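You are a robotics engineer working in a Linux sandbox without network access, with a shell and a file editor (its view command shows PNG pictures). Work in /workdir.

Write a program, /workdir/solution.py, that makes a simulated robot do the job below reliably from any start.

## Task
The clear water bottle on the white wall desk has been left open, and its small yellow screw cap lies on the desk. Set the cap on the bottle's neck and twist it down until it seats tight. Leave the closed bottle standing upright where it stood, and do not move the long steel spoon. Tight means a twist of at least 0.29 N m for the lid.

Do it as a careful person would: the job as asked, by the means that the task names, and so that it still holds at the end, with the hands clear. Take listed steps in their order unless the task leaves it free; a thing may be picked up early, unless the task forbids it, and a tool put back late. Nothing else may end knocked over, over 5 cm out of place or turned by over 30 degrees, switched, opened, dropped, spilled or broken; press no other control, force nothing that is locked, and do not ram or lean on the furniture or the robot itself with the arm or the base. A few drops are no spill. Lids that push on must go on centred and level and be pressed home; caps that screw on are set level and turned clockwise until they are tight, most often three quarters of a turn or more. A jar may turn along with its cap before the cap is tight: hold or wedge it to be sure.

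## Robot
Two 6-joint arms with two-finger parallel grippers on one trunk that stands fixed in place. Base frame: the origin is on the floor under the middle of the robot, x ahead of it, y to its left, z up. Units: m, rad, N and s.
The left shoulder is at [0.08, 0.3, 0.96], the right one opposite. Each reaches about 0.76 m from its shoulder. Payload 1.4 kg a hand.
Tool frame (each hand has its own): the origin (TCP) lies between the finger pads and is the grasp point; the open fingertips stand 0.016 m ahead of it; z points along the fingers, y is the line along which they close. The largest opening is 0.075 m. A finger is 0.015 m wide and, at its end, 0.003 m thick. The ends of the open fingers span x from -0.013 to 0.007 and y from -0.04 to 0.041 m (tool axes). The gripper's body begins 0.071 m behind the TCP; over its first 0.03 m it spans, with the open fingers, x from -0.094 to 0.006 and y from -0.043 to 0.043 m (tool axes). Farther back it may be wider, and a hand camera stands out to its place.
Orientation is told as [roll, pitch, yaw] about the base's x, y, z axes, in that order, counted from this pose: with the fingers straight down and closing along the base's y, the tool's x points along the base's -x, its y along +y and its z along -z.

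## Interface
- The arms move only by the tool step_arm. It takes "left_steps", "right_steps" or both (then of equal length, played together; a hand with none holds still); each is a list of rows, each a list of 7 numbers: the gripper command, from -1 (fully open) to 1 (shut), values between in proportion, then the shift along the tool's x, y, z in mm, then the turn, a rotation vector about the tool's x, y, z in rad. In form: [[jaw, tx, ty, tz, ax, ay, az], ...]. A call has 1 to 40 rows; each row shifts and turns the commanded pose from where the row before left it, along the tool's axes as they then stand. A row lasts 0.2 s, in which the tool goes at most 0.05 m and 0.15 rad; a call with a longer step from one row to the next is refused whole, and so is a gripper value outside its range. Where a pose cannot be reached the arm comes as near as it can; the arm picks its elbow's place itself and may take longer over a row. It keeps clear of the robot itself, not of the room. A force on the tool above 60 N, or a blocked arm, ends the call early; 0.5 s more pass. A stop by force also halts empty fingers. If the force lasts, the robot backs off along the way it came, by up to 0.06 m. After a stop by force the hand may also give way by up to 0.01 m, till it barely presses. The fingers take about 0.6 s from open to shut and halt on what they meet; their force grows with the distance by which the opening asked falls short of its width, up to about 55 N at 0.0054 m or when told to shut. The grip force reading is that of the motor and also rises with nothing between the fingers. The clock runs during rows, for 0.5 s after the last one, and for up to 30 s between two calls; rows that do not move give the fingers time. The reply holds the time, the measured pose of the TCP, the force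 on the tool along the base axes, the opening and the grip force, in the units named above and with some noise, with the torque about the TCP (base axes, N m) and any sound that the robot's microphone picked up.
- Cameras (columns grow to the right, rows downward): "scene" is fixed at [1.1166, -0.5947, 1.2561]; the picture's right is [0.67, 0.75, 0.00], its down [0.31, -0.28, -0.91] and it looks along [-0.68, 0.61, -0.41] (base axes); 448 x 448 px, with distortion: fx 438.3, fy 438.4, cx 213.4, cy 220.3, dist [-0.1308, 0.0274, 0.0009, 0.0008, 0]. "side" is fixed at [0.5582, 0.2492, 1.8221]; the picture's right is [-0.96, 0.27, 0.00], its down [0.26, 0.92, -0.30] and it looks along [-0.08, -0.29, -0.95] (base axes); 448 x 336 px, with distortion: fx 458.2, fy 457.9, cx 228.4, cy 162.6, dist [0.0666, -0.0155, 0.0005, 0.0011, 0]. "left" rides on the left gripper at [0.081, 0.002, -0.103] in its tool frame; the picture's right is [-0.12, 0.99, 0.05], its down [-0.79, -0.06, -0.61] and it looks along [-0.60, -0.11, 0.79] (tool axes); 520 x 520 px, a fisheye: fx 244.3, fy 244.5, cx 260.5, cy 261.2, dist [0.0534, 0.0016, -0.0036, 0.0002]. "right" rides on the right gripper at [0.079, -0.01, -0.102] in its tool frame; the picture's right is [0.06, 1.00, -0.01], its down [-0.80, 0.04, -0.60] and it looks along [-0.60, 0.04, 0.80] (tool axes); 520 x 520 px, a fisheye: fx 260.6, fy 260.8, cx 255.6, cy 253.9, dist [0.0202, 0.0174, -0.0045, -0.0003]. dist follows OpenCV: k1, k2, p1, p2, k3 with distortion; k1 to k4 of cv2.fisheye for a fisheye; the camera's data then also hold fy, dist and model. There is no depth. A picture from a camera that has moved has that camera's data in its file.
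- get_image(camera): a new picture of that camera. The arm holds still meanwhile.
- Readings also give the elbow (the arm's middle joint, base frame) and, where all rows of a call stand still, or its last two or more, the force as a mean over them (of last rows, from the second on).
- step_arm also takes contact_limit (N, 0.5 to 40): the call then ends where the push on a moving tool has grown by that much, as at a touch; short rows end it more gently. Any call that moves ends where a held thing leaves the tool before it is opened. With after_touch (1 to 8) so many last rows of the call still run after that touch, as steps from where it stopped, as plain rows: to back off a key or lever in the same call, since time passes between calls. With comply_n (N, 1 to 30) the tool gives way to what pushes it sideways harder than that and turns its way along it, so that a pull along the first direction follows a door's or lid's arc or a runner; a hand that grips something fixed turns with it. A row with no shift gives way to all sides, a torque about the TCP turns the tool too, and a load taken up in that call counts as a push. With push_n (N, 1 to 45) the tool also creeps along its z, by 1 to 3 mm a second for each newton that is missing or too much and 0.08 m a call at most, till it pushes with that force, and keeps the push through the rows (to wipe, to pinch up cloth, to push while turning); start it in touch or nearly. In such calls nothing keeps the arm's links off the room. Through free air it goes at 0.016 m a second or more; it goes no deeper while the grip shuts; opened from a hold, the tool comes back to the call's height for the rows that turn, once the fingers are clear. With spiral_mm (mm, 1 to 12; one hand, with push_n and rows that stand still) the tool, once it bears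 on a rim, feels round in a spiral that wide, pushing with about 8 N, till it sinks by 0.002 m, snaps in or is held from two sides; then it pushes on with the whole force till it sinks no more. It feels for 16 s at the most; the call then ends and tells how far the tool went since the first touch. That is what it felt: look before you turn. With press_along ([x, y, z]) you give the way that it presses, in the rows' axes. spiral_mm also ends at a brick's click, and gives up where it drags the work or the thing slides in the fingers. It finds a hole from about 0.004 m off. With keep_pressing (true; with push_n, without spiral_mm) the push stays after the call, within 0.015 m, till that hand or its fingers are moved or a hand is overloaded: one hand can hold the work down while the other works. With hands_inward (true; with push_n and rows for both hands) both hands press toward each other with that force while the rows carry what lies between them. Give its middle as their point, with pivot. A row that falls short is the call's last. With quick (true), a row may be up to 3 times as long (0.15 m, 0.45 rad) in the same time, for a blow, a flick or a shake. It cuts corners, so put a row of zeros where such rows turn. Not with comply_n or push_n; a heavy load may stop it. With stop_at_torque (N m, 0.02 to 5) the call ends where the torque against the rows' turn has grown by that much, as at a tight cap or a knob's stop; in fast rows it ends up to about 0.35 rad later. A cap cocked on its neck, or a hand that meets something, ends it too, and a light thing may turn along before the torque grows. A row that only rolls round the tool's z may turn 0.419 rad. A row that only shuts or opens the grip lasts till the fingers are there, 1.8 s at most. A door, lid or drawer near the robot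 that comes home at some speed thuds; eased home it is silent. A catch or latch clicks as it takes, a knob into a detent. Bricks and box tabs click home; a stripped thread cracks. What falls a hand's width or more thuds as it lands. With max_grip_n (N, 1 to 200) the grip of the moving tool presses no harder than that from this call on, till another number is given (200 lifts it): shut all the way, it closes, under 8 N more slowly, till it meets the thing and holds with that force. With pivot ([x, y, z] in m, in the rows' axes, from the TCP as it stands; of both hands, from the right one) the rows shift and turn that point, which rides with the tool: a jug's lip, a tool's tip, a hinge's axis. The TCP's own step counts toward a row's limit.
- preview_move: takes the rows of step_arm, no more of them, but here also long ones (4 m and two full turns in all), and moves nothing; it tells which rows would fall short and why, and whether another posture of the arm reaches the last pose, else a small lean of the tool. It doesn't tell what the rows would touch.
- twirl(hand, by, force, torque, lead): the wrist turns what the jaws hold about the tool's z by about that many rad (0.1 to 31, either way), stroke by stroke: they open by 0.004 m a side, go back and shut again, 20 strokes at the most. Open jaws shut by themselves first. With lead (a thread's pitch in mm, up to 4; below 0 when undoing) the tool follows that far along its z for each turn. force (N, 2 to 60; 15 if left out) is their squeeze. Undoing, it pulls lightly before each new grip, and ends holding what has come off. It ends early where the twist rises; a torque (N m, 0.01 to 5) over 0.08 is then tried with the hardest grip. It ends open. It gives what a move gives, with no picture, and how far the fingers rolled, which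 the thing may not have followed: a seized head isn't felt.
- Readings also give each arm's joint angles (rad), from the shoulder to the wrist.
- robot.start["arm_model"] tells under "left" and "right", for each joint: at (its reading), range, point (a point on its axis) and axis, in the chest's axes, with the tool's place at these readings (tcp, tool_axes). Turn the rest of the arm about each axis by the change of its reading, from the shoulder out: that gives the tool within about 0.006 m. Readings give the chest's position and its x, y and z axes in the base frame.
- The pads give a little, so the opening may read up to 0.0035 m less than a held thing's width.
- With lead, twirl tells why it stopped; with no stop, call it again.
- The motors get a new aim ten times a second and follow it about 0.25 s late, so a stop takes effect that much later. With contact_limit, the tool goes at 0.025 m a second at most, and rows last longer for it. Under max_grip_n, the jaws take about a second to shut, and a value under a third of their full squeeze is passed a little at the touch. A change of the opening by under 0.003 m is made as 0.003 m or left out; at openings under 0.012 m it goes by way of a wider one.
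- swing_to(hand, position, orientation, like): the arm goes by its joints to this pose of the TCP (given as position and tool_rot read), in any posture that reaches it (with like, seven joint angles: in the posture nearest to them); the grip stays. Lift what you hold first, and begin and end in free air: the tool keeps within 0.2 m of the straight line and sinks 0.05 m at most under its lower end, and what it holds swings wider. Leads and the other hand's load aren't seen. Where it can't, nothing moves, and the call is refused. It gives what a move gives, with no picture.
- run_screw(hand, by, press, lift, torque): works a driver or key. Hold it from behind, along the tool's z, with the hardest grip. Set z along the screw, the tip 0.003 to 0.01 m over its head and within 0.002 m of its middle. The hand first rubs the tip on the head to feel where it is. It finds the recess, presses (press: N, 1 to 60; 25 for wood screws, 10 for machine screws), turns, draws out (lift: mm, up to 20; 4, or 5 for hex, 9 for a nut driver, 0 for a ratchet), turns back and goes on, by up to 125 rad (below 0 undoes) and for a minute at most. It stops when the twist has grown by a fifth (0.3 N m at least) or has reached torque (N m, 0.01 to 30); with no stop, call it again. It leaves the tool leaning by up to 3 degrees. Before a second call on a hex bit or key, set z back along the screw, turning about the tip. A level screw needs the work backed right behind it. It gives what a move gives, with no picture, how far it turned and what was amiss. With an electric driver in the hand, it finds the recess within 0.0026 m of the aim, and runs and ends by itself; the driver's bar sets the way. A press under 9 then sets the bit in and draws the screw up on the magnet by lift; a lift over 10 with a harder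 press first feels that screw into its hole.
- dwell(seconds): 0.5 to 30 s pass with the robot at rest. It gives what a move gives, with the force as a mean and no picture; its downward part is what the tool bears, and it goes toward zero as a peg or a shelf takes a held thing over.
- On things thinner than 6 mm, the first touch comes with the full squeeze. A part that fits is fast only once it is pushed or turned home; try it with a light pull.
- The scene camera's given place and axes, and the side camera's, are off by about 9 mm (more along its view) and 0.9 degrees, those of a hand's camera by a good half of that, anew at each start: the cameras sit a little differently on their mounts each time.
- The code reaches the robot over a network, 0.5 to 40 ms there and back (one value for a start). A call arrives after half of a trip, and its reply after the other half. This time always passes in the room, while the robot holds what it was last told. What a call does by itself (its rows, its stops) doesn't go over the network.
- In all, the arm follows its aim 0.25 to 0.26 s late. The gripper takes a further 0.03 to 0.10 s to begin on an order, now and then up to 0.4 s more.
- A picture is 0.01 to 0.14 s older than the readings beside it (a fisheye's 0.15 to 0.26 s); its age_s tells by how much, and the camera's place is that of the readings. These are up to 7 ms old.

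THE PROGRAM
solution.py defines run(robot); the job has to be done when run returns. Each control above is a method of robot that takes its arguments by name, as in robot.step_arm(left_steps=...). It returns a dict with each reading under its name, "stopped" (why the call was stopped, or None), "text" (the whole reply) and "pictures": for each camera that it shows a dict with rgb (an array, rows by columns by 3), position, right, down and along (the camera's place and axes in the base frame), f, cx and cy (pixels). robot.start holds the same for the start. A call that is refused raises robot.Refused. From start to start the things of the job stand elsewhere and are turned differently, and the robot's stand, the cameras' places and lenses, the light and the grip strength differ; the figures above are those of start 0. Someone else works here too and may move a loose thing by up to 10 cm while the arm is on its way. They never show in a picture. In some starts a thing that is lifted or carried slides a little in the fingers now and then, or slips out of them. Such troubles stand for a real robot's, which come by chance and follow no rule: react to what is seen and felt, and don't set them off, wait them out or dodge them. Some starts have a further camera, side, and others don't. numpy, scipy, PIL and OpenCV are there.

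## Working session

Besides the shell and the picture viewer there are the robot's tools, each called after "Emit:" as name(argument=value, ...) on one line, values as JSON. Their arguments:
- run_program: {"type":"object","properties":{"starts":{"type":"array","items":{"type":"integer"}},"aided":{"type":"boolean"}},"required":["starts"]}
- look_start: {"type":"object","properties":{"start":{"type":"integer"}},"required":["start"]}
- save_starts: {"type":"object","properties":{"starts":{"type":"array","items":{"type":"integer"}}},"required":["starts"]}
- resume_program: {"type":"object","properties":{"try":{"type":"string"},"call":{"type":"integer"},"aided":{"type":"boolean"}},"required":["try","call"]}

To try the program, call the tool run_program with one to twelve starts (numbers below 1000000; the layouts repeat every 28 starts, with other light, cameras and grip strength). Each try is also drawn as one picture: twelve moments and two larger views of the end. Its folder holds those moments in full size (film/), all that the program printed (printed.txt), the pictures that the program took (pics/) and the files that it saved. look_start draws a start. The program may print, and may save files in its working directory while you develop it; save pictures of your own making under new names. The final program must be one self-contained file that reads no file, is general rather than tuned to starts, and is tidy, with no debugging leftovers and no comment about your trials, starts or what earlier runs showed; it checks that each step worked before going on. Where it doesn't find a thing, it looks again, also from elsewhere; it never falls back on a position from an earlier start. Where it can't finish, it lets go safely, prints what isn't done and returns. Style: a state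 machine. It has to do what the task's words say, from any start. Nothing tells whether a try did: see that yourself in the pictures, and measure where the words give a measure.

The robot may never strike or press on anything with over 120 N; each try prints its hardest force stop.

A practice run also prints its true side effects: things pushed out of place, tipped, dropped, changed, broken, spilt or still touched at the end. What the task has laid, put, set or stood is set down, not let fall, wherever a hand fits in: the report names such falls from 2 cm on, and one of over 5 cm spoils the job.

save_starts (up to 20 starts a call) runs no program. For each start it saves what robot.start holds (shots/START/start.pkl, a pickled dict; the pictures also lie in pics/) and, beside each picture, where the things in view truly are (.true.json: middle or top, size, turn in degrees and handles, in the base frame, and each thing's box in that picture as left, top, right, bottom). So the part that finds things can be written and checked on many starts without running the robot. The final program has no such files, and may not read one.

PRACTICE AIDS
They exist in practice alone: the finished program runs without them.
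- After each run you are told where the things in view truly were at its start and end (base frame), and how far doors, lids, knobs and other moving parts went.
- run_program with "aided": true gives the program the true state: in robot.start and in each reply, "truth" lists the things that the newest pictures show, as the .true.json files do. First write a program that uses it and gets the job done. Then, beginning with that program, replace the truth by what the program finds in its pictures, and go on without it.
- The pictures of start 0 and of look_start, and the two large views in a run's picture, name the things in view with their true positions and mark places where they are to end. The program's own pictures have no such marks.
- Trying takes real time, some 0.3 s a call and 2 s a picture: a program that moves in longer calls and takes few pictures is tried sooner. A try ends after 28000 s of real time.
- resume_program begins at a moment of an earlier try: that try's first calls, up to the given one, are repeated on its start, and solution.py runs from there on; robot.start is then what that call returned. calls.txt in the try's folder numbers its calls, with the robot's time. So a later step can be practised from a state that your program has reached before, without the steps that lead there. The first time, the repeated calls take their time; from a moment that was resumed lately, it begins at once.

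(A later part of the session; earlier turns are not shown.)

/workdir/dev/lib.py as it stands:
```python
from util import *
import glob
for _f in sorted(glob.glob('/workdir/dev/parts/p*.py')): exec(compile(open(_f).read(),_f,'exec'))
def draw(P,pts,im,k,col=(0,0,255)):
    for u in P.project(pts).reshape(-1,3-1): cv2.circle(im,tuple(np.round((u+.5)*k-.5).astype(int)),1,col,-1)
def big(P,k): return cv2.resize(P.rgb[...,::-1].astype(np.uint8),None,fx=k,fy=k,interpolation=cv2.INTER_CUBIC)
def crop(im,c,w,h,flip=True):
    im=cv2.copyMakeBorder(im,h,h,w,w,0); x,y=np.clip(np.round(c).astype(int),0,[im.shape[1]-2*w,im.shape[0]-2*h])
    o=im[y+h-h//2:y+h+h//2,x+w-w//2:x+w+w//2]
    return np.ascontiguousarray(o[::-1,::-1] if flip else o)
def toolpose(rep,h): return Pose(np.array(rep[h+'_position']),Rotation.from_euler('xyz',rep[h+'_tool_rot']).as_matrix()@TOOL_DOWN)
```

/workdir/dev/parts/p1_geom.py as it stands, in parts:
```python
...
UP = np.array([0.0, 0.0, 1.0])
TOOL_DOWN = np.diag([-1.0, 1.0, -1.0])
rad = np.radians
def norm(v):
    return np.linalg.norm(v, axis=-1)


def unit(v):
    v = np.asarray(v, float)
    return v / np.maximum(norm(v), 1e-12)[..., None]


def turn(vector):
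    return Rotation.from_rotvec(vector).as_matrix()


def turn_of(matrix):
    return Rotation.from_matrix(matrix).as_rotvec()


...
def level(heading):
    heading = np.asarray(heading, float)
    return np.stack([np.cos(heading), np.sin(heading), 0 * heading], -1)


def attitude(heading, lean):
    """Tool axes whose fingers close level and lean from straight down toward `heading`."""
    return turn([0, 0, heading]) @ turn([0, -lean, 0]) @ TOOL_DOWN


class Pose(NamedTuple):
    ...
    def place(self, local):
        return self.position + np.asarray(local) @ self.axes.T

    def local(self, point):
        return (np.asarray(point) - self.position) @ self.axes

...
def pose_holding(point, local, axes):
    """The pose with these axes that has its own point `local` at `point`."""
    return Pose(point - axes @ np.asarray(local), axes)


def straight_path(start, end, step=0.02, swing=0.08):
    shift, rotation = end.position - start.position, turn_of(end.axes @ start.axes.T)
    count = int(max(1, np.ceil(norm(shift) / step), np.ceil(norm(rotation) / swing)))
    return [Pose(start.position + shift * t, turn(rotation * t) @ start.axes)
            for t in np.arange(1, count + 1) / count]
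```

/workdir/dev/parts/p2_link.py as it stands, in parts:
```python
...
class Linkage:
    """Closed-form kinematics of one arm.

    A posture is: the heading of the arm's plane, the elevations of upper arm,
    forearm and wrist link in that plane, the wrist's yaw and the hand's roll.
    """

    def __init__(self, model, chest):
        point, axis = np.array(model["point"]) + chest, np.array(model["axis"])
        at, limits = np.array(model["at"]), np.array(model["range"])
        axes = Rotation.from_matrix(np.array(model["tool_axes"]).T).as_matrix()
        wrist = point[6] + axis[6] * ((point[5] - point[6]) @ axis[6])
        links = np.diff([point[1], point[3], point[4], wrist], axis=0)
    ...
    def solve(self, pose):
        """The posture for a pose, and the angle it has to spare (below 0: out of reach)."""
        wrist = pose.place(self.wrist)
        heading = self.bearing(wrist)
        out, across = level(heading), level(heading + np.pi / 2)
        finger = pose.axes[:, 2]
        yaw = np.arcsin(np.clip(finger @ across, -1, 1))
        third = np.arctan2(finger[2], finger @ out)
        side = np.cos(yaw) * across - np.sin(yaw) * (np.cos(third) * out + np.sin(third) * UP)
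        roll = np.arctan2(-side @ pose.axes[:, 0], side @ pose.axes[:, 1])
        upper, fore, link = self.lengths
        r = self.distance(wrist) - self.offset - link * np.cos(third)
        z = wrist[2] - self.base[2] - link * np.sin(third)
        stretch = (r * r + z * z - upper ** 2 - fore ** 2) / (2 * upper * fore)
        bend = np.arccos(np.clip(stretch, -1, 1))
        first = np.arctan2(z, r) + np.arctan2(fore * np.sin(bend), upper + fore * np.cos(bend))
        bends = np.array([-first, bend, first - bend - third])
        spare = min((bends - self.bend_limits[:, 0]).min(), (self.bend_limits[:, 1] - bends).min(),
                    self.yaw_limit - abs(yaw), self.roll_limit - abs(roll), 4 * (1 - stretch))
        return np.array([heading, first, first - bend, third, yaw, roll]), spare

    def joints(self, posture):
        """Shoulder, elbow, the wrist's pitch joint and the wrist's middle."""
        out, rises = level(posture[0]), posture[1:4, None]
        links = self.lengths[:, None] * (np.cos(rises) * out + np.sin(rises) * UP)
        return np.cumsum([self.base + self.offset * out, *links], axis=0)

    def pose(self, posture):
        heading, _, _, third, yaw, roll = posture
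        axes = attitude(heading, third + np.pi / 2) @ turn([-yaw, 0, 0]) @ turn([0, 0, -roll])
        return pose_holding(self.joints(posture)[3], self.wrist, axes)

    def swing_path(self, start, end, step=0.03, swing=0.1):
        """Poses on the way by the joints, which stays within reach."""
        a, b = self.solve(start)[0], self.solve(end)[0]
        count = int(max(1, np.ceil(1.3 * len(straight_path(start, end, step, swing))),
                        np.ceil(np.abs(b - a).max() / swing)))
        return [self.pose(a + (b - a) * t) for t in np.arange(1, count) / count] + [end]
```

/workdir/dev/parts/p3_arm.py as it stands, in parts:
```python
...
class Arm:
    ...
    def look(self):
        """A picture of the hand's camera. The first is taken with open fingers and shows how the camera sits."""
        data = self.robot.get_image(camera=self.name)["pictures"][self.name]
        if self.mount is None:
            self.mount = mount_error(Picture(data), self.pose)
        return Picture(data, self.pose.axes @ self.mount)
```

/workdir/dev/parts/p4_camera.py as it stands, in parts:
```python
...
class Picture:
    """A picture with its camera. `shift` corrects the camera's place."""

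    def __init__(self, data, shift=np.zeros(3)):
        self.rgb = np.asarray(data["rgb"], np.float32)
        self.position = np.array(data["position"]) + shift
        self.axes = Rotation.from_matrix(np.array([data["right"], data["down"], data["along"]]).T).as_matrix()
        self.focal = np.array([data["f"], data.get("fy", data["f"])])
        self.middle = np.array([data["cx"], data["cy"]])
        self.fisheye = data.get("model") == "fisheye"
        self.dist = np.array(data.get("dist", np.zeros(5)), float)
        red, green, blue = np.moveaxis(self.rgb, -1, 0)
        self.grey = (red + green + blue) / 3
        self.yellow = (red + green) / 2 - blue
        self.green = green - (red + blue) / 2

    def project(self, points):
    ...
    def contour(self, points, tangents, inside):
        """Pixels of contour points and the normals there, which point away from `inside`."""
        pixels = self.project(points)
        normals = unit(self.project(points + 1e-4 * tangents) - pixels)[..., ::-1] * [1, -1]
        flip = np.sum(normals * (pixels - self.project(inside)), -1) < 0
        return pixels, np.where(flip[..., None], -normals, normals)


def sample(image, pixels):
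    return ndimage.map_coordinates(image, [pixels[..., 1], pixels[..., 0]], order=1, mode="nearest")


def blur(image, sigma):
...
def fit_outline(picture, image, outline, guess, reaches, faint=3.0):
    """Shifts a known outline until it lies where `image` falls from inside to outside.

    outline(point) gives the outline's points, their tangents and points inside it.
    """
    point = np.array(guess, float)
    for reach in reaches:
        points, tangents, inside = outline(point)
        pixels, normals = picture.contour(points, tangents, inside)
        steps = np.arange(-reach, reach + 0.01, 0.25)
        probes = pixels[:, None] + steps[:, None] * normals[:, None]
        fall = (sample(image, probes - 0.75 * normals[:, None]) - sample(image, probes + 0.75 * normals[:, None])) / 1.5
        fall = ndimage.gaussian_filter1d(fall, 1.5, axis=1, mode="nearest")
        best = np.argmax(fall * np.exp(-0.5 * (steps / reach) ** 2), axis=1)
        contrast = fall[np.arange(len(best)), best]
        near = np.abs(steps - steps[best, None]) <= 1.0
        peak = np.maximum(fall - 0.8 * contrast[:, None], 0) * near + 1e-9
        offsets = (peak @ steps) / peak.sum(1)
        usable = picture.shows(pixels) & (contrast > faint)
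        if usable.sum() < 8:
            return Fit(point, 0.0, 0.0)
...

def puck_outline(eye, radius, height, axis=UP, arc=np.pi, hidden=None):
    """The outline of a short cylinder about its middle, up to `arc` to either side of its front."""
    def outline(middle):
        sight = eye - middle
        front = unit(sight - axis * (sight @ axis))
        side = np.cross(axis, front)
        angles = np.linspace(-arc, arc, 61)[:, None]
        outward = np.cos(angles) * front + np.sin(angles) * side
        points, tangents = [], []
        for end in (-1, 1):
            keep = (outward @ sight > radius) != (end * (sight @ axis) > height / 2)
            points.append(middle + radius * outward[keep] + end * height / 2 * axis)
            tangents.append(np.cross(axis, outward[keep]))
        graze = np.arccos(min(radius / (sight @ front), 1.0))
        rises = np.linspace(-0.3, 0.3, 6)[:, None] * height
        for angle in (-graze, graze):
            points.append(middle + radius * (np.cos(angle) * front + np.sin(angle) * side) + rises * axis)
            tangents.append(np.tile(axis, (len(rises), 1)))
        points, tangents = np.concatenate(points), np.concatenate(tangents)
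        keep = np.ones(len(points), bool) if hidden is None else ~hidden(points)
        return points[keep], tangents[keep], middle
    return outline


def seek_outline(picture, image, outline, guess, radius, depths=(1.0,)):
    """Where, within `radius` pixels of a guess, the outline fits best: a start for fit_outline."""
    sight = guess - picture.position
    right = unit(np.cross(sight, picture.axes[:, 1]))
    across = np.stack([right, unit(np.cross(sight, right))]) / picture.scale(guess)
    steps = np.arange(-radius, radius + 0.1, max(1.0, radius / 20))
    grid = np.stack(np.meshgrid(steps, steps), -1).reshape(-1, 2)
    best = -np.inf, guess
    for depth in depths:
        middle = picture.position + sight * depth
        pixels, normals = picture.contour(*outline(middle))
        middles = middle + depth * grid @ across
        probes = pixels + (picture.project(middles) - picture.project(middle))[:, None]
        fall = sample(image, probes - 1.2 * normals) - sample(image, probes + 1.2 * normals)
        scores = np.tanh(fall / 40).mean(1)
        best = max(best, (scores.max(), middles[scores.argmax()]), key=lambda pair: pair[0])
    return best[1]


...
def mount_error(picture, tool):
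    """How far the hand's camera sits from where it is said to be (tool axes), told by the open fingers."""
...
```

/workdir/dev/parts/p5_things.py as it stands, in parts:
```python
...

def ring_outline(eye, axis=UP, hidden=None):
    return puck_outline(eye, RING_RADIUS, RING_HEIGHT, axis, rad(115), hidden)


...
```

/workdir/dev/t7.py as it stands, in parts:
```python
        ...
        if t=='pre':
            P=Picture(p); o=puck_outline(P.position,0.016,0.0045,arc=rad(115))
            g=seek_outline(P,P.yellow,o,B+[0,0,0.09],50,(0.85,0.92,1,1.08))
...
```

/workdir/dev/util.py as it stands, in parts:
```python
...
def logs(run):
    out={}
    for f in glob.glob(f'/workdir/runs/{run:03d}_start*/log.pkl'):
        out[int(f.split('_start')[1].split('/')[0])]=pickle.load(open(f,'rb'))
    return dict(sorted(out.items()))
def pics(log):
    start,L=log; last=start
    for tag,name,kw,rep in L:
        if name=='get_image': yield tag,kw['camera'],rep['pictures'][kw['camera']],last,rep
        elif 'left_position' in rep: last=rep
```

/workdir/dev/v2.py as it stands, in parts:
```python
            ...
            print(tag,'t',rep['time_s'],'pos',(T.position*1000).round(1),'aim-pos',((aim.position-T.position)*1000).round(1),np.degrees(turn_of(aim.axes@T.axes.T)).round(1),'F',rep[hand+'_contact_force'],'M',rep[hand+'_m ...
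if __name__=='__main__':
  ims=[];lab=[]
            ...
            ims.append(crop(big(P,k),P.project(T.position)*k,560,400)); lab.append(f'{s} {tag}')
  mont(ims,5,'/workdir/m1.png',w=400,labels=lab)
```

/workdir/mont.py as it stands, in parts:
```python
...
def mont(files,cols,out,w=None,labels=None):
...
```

```bash
cd /workdir/dev && python - <<'EOF'
p='/workdir/dev/parts/p2_link.py'
s=open(p).read()
s=s.replace("""    A posture is: the heading of the arm's plane, the elevations of upper arm,
    forearm and wrist link in that plane, the wrist's yaw and the hand's roll.""","""    A posture is: the heading of the arm's plane, the bends of shoulder, elbow
    and wrist in that plane (upward), the wrist's yaw and the hand's roll.""")
s=s.replace("return np.array([heading, first, first - bend, third, yaw, roll]), spare","return np.array([heading, *-bends, yaw, roll]), spare")
s=s.replace("out, rises = level(posture[0]), posture[1:4, None]","out, rises = level(posture[0]), np.cumsum(posture[1:4])[:, None]")
s=s.replace("""        heading, _, _, third, yaw, roll = posture
        axes = attitude(heading, third + np.pi / 2)""","""        heading, *bends, yaw, roll = posture
        axes = attitude(heading, sum(bends) + np.pi / 2)""")
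i=s.index("    def swing_path")
s=s[:i]+'''    def swing_path(self, start, end, step=0.03, swing=0.1):
        """Poses on the way by the joints, which stays within reach."""
        a, b = self.solve(start)[0], self.solve(end)[0]
        rows = max(1.2 * rows_between(start, end, step, swing), np.abs(b - a).max() / swing)
        return [self.pose(a + (b - a) * t) for t in eased(rows)]

'''
open(p,'w').write(s)
p='/workdir/dev/parts/p1_geom.py'
s=open(p).read()
i=s.index("def straight_path")
s=s[:i]+'''def rows_between(start, end, step, swing):
    return max(norm(end.position - start.position) / step, norm(turn_of(end.axes @ start.axes.T)) / swing)


def eased(rows):
    """Shares of a way that takes so many rows at full speed, with a gentle start and end."""
    paces = [0.5] + [1.0] * int(np.ceil(max(rows - 1.4, 0))) + [0.6, 0.3] if rows > 0.5 else [1.0]
    return np.cumsum(paces) / np.sum(paces)


def straight_path(start, end, step=0.02, swing=0.08):
    shift, rotation = end.position - start.position, turn_of(end.axes @ start.axes.T)
    return [Pose(start.position + shift * t, turn(rotation * t) @ start.axes)
            for t in eased(rows_between(start, end, step, swing))]

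'''
open(p,'w').write(s)
EOF
cat > parts/p4b_arm.py <<'EOF'

# -------------------------------------------------------------------- arms

OPENING = 0.075
PLAY = rad([0.15, 0.65, 0.55, 0.35, 0.35, 0.4])     # about how far friction lets each joint trail


class Trouble(Exception):
    """A step did not work out."""


class Arm:
    """One arm with its camera. Its commands lead each joint by what friction makes it trail."""

    def __init__(self, robot, name):
        self.robot, self.name = robot, name
        self.link = Linkage(robot.start["arm_model"][name], np.array(robot.start["chest position"]))
        self.read(robot.start)
        self.home = self.command = self.pose
        self.jaw = -1.0
        self.leads = np.array([-PLAY, PLAY])        # for a falling and for a rising joint
        self.rising = np.ones(6, int)
        picture = Picture(robot.start["pictures"][name])
        self.camera = Pose(self.pose.local(picture.position), self.pose.axes.T @ picture.axes)
        self.mounts = [mount_error(picture, self.pose)]

    def read(self, reply):
        value = lambda key: np.array(reply[f"{self.name}_{key}"], float)
        axes = Rotation.from_euler("xyz", value("tool_rot")).as_matrix() @ TOOL_DOWN
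        self.pose = Pose(value("position"), axes)
        self.force, self.moment = value("contact_force"), value("moment")
        self.width = float(value("width"))

    def look(self):
        """A picture of the hand's camera, which also tells where the tool has come to."""
        picture = Picture(self.robot.get_image(camera=self.name)["pictures"][self.name])
        self.pose = pose_holding(picture.position, self.camera.position, picture.axes @ self.camera.axes.T)
        if len(self.mounts) < 3 and self.jaw == -1:
            self.mounts.append(mount_error(picture, self.pose))
        picture.position += self.pose.axes @ np.median(self.mounts, axis=0)
        return picture

    def send(self, commands, rest=0, **options):
        """Runs through commanded poses, a row for each, and rests for some rows."""
        poses = [self.command, *commands]
        rows = [[self.jaw, *(1000 * a.local(b.position)).tolist(), *turn_of(a.axes.T @ b.axes).tolist()]
                for a, b in zip(poses, poses[1:])]
        rows += [[self.jaw, 0, 0, 0, 0, 0, 0]] * rest
        for first in range(0, len(rows), 40):
            reply = self.robot.step_arm(**{f"{self.name}_steps": rows[first:first + 40]}, **options)
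            self.read(reply)
            if reply["stopped"] or "out of reach" in reply["text"]:
                self.command = self.pose
                raise Trouble(f"the {self.name} arm was stopped: {reply['stopped'] or 'out of reach'}")
        self.command = poses[-1]

    def follow(self, path, rest=2, free=True):
        """Takes the tool along a path. After a move through free air it learns how far the joints trail."""
        joints = np.arange(6)
        reached, command = self.link.solve(self.pose)[0], self.link.solve(self.command)[0]
        moved, rising, commands = np.zeros(6, bool), self.rising, []
        for pose in path:
            posture, spare = self.link.solve(pose)
            if spare < 0:
                raise Trouble(f"the {self.name} arm cannot reach {pose.position.round(2)}")
            moving = np.abs(posture - reached) > rad(0.05)
            rising = np.where(moving, posture > reached, rising)
            reached = np.where(moving, posture, reached)
            command = np.where(moving, posture + self.leads[rising, joints], command)
            moved |= moving
            commands.append(self.link.pose(command))
        self.send(commands, rest)
        if free:
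            miss = moved * (reached - self.link.solve(self.pose)[0])
            self.leads[rising, joints] += miss
            self.leads[1 - rising, joints] += miss * (rising == self.rising)
            band = np.clip(self.leads[1] - self.leads[0], 0.5 * PLAY, 3 * PLAY)
            self.leads[1 - rising, joints] = self.leads[rising, joints] + np.where(rising, -band, band)
        self.rising = rising

    def move(self, target, step=0.02, **options):
        self.follow(straight_path(self.pose, target, step), **options)

    def swing(self, target):
        self.follow(self.link.swing_path(self.pose, target))

    def open(self, width=OPENING):
        self.jaw = 1 - 2 * width / OPENING
        self.send([], rest=2)

    def shut(self, force):
        self.jaw = 1.0
        self.send([], rest=2, max_grip_n=force)

EOF
rm parts/p3_arm.py; mv parts/p4_camera.py parts/p3_camera.py; mv parts/p4b_arm.py parts/p4_arm.py
python - <<'EOF'
p='/workdir/dev/parts/p3_camera.py'
s=open(p).read()
s=s.replace('''    """A picture with its camera. `shift` corrects the camera's place."""

    def __init__(self, data, shift=np.zeros(3)):''','''    """A picture with its camera."""

    def __init__(self, data):''').replace('np.array(data["position"]) + shift','np.array(data["position"], float)')
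open(p,'w').write(s)
EOF
cat > t15.py <<'EOF'
from lib import *
np.set_printoptions(suppress=True,linewidth=200)
L=logs(5)
def cap_outline(eye,r,h,rho,axis=UP):
    def outline(middle):
        sight=eye-middle; front=unit(sight-axis*(sight@axis)); side=np.cross(axis,front)
        a=np.linspace(-np.pi,np.pi,61)[:-1,None]; out=np.cos(a)*front+np.sin(a)*side
        near=out@sight>r
        t=np.cross(axis,out)
        low=middle+r*out[near]-h/2*axis
        top=middle+(r-rho)*out[~near]+(h/2-rho)*axis
        n=unit(np.cross(t[~near],eye-top)); n*=np.sign(np.sum(n*(top-middle),-1))[:,None]
        pts=[low,top+rho*n]; tan=[t[near],t[~near]]
        g=np.arccos(r/(sight@front)); rises=np.linspace(-0.35*h,0.45*h-rho,6)[:,None]
        for an in (-g,g): pts.append(middle+r*(np.cos(an)*front+np.sin(an)*side)+rises*axis); tan.append(np.tile(axis,(6,1)))
        return np.concatenate(pts),np.concatenate(tan),middle
    return outline
D=[]
for s in L:
    start=L[s][0]; hand='right' if s==24 else 'left'
    P0=Picture(start['pictures'][hand]); T0=toolpose(start,hand); m=mount_error(P0,T0)
    C=[t for t in [np.array(x['centre']) for x in start['truth'] if x['name']=='lid']][0]
    for tag,c,p,last,rep in pics(L[s]):
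        if tag in('cap10','h40','h20','h8','h0','shut','lift'):
            P=Picture(p); T=pose_holding(P.position,T0.local(P0.position),P.axes@P0.axes.T@T0.axes); P.position+=T.axes@m
            if tag=='lift': C=T.place(Cl)
            o=cap_outline(P.position,0.0155,0.013,0.002); C=seek_outline(P,P.yellow,o,C,25,(0.85,0.92,1,1.08)); C=fit_outline(P,P.yellow,o,C,(4,3,2,2)).point; Cl=T.local(C)
            D.append((s,tag,P,T,C))
def edge(P,o,C):
    px,n=P.contour(*o(C)); return np.mean(sample(P.yellow,px-.7*n)-sample(P.yellow,px+.7*n))
if __name__=='__main__':
  for h in (0.012,0.0125,0.013,0.0135,0.014):
    for rho in (0,0.001,0.002,0.003,0.004):
        sc=[];sh=[]
        for s,tag,P,T,C in D:
            if tag in ('h40','h20','h8','h0'):
                o=cap_outline(P.position,0.0155,h,rho); f=fit_outline(P,P.yellow,o,C,(3,2,2)); sc.append(edge(P,o,f.point)); sh.append(f.share)
        print(h,rho,np.mean(sc).round(2),np.mean(sh).round(3),end=' | ')
    print()
  ims=[]
  for s,tag,P,T,C in D:
    print(s,tag,(C*1000).round(1),(T.local(C)*1000).round(1),round(norm(C-P.position),3))
    if tag in('h40','h8','lift'):
        k=6; im=big(P,k); draw(P,cap_outline(P.position,0.0155,0.013,0.002)(C)[0],im,k); ims.append(crop(im,P.project(C)*k,560,440))
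  mont(ims,3,'/workdir/m1.png')
EOF
python t15.py
```

```text
0.012 0 46.31 0.894 | 0.012 0.001 46.62 0.931 | 0.012 0.002 46.51 0.94 | 0.012 0.003 45.94 0.896 | 0.012 0.004 44.9 0.833 | 
0.0125 0 46.2 0.885 | 0.0125 0.001 46.76 0.912 | 0.0125 0.002 47.0 0.936 | 0.0125 0.003 46.84 0.946 | 0.0125 0.004 46.21 0.903 | 
0.013 0 45.85 0.855 | 0.013 0.001 46.55 0.898 | 0.013 0.002 47.03 0.92 | 0.013 0.003 47.24 0.94 | 0.013 0.004 47.04 0.955 | 
0.0135 0 45.24 0.812 | 0.0135 0.001 46.06 0.863 | 0.0135 0.002 46.71 0.905 | 0.0135 0.003 47.14 0.925 | 0.0135 0.004 47.31 0.944 | 
0.014 0 44.4 0.777 | 0.014 0.001 45.31 0.811 | 0.014 0.002 46.11 0.868 | 0.014 0.003 46.74 0.912 | 0.014 0.004 47.12 0.926 | 
17 cap10 [566.3  92.3 747.8] [  3.9  -5.9 109.4] 0.231
17 h40 [561.6  90.7 749.5] [16.3 -4.3 37.3] 0.16
17 h20 [561.1  91.8 750.1] [ 6.8 -1.1 21.4] 0.15
17 h8 [559.8  92.4 750.9] [ 6.7  0.1 12.1] 0.142
17 h0 [559.7  92.4 750.6] [ 6.7  0.  12.2] 0.142
17 shut [557.8  88.8 751. ] [ 5.6 -0.6 11.9] 0.143
17 lift [548.8  92.7 777.4] [ 4.8 -0.7 13.6] 0.145
20 cap10 [608.4  51.4 750.9] [ 38.8   4.4 102.5] 0.205
20 h40 [608.1  50.4 752. ] [15.7  1.  35.1] 0.149
20 h20 [607.9  50.  752.4] [14.7 -0.9 22. ] 0.138
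20 h8 [607.7  49.7 752.8] [ 7.1 -1.2 13.4] 0.135
20 h0 [607.1  48.5 752.4] [ 5.8 -1.3  9.9] 0.133
20 shut [608.   50.6 752.6] [ 6.  -0.   9.4] 0.132
20 lift [602.3  53.5 779.4] [ 5.4 -0.1 10.4] 0.134
24 cap10 [ 486.3 -352.9  735.3] [ 17.5  -0.2 115.7] 0.24
24 h40 [ 489.3 -351.   738.8] [ 3.2  3.1 35.3] 0.173
24 h20 [ 487.9 -349.6  740.5] [11.6  2.2 22.6] 0.157
24 h8 [ 487.9 -349.7  740.8] [10.4 -1.4 13.7] 0.15
24 h0 [ 488.1 -350.3  739.9] [ 8.5 -1.1 13. ] 0.15
24 shut [ 487.7 -352.1  740.4] [ 8.9  1.6 11.9] 0.15
24 lift [ 474.3 -347.2  762.8] [ 8.7  1.8 13.2] 0.151
```

View /workdir/m1.png

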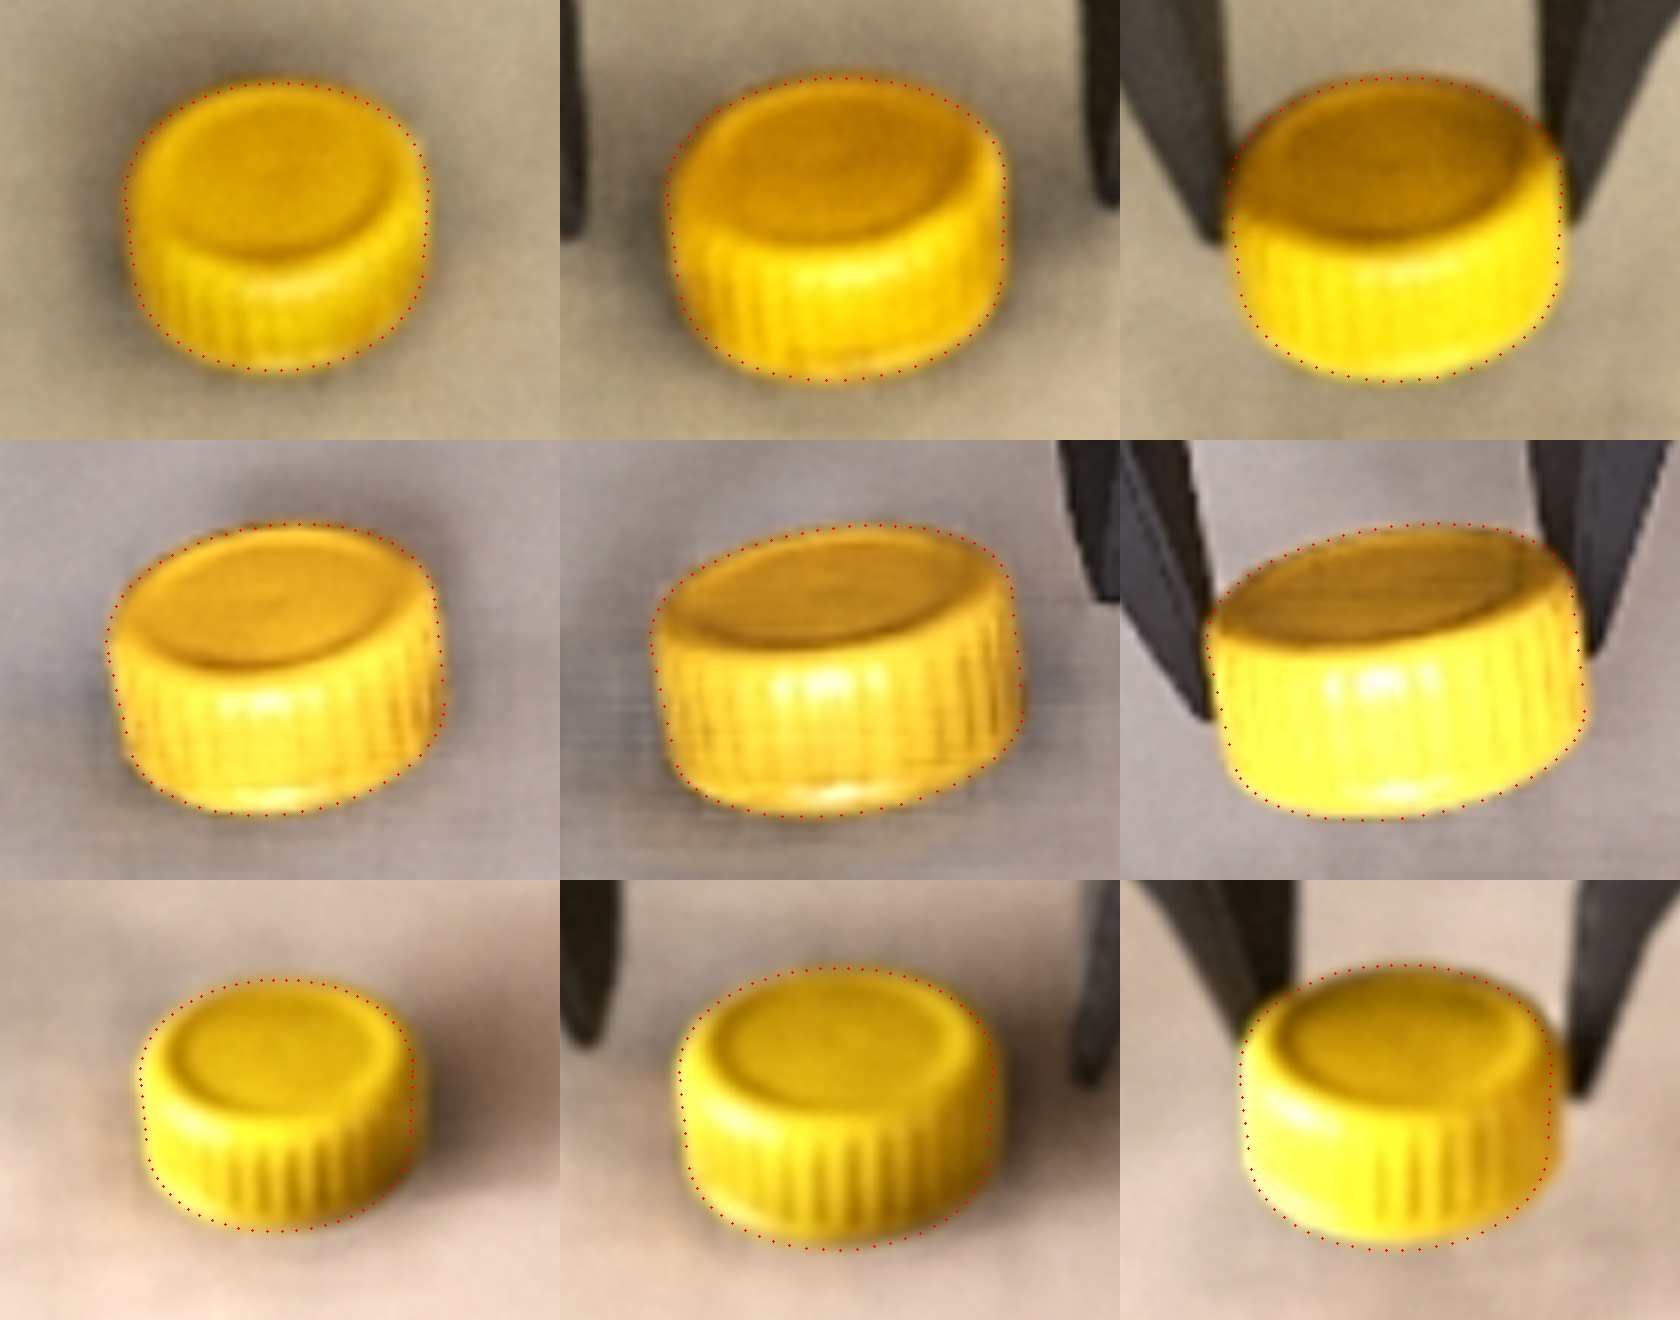

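```bash
cd /workdir/dev && python - <<'EOF'
p='/workdir/dev/parts/p3_camera.py'
s=open(p).read()
s=s.replace('''def sample(image, pixels):
''','''def sample(image, pixels):
    if image.ndim == 3:
        return np.stack([sample(channel, pixels) for channel in np.moveaxis(image, -1, 0)], -1)
''')
s=s.replace('''    outline(point) gives the outline's points, their tangents and points inside it.
''','''    outline(point) gives the outline's points, their tangents and points inside it.
    A colour image counts as falling where it goes from the colour inside to that outside.
''')
s=s.replace('''        fall = ndimage.gaussian_filter1d(''','''        if image.ndim == 3:
            change = unit(sample(image, pixels - 2.5 * normals) - sample(image, pixels + 2.5 * normals))
            fall = np.sum(fall * change[:, None], -1)
        fall = ndimage.gaussian_filter1d(''')
i=s.index("def puck_outline"); j=s.index("def seek_outline")
s=s[:i]+'''def puck_outline(eye, radius, height, axis=UP, arc=np.pi, rounding=0.0):
    """The outline of a short cylinder about its middle, up to `arc` to either side of its front."""
    def outline(middle):
        sight = eye - middle
        front = unit(sight - axis * (sight @ axis))
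        around = lambda angle: np.cos(angle) * front + np.sin(angle) * np.cross(axis, front)
        outward = around(np.linspace(-arc, arc, 61)[:, None])
        points, tangents = [], []
        for end, bevel in ((-1, 0.0), (1, rounding)):
            seen = outward[(outward @ sight > radius) != (end * (sight @ axis) > height / 2)]
            edge = (radius - bevel) * seen + end * (height / 2 - bevel) * axis
            away = unit(np.cross(np.cross(axis, seen), sight - edge))
            points.append(middle + edge + bevel * away * np.sign(np.sum(away * edge, -1))[:, None])
            tangents.append(np.cross(axis, seen))
        graze = np.arccos(min(radius / (sight @ front), 1.0))
        rises = np.linspace(-0.35 * height, 0.35 * height - rounding / 2, 6)[:, None]
        for angle in (-graze, graze):
            points.append(middle + radius * around(angle) + rises * axis)
            tangents.append(np.tile(axis, (len(rises), 1)))
        return np.concatenate(points), np.concatenate(tangents), middle
    return outline


'''+s[j:]
open(p,'w').write(s)
p='/workdir/dev/parts/p5_things.py'
s=open(p).read()
s=s.replace("def ring_outline(eye, axis=UP, hidden=None):","def ring_outline(eye, axis=UP):").replace("rad(115), hidden)","rad(115))")
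open(p,'w').write(s)
EOF
cat > t16.py <<'EOF'
from t15 import *
for h in (0.0125,0.013,0.0135):
    for rho in (0.001,0.002,0.003,0.004):
        sc=[];sh=[]
        for s,tag,P,T,C in D:
            if tag in ('h40','h20','h8','h0'):
                o=puck_outline(P.position,0.0155,h,rounding=rho); f=fit_outline(P,P.rgb,o,C,(2,2)); px,n=P.contour(*o(f.point)); sc.append(norm(sample(P.rgb,px-.7*n)-sample(P.rgb,px+.7*n)).mean()); sh.append(f.share)
        print(h,rho,np.mean(sc).round(2),np.mean(sh).round(3),end=' | ')
    print()
ims=[]
for s,tag,P,T,C in D:
    o=puck_outline(P.position,0.0155,0.013,rounding=0.003); f=fit_outline(P,P.rgb,o,C,(2,2)); C=f.point
    print(s,tag,(C*1000).round(1),(T.local(C)*1000).round(1),round(norm(C-P.position),3),f.share.round(2))
    if tag in('h40','h8','lift'):
        k=6; im=big(P,k); draw(P,o(C)[0],im,k); ims.append(crop(im,P.project(C)*k,560,440))
mont(ims,3,'/workdir/m1.png',w=420)
EOF
python t16.py
```

```text
0.0125 0.001 50.97 0.881 | 0.0125 0.002 51.73 0.894 | 0.0125 0.003 51.9 0.894 | 0.0125 0.004 51.41 0.876 | 
0.013 0.001 50.18 0.881 | 0.013 0.002 51.21 0.892 | 0.013 0.003 51.87 0.901 | 0.013 0.004 51.93 0.91 | 
0.0135 0.001 48.94 0.824 | 0.0135 0.002 50.25 0.874 | 0.0135 0.003 51.24 0.893 | 0.0135 0.004 51.78 0.904 | 
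17 cap10 [565.   92.8 749.7] [  4.6  -5.9 107.1] 0.229 1.0
17 h40 [560.7  91.1 750.7] [16.8 -4.3 35.8] 0.158 1.0
17 h20 [560.3  92.2 751. ] [ 7.3 -1.1 20.2] 0.149 0.95
17 h8 [558.8  92.8 752. ] [ 7.4  0.1 10.6] 0.141 0.9
17 h0 [558.7  92.8 751.8] [ 7.3  0.  10.7] 0.141 0.92
17 shut [556.7  89.3 752.2] [ 6.3 -0.6 10.4] 0.141 0.84
17 lift [546.6  93.7 780. ] [ 6.3 -0.6 10.3] 0.141 0.93
20 cap10 [608.1  51.6 751.4] [ 38.9   4.4 101.8] 0.205 1.0
20 h40 [607.6  50.7 752.7] [16.   1.  34.2] 0.148 1.0
20 h20 [607.   50.5 753.3] [15.2 -0.9 20.7] 0.137 0.99
20 h8 [606.9  50.2 753.6] [ 7.5 -1.1 12.2] 0.134 1.0
20 h0 [606.1  49.  753.3] [ 6.4 -1.3  8.7] 0.132 0.95
20 shut [607.   51.1 753.4] [6.6 0.1 8.1] 0.131 0.96
20 lift [600.8  54.2 780.4] [6.4 0.  8.7] 0.132 0.99
24 cap10 [ 484.  -352.6  738.6] [ 18.7  -0.3 111.8] 0.236 0.78
24 h40 [ 486.3 -351.2  741.4] [ 5.2  2.5 31.9] 0.169 0.78
24 h20 [ 485.8 -349.6  742.6] [12.8  1.9 19.9] 0.155 0.74
24 h8 [ 486.9 -349.7  742. ] [11.  -1.5 12.3] 0.148 0.81
24 h0 [ 486.7 -350.3  741.3] [ 9.3 -1.3 11.2] 0.149 0.78
24 shut [ 485.  -352.4  742.7] [10.5  0.9  8.9] 0.146 0.75
24 lift [ 471.1 -347.9  766.2] [10.6  0.8  9. ] 0.146 0.64
```

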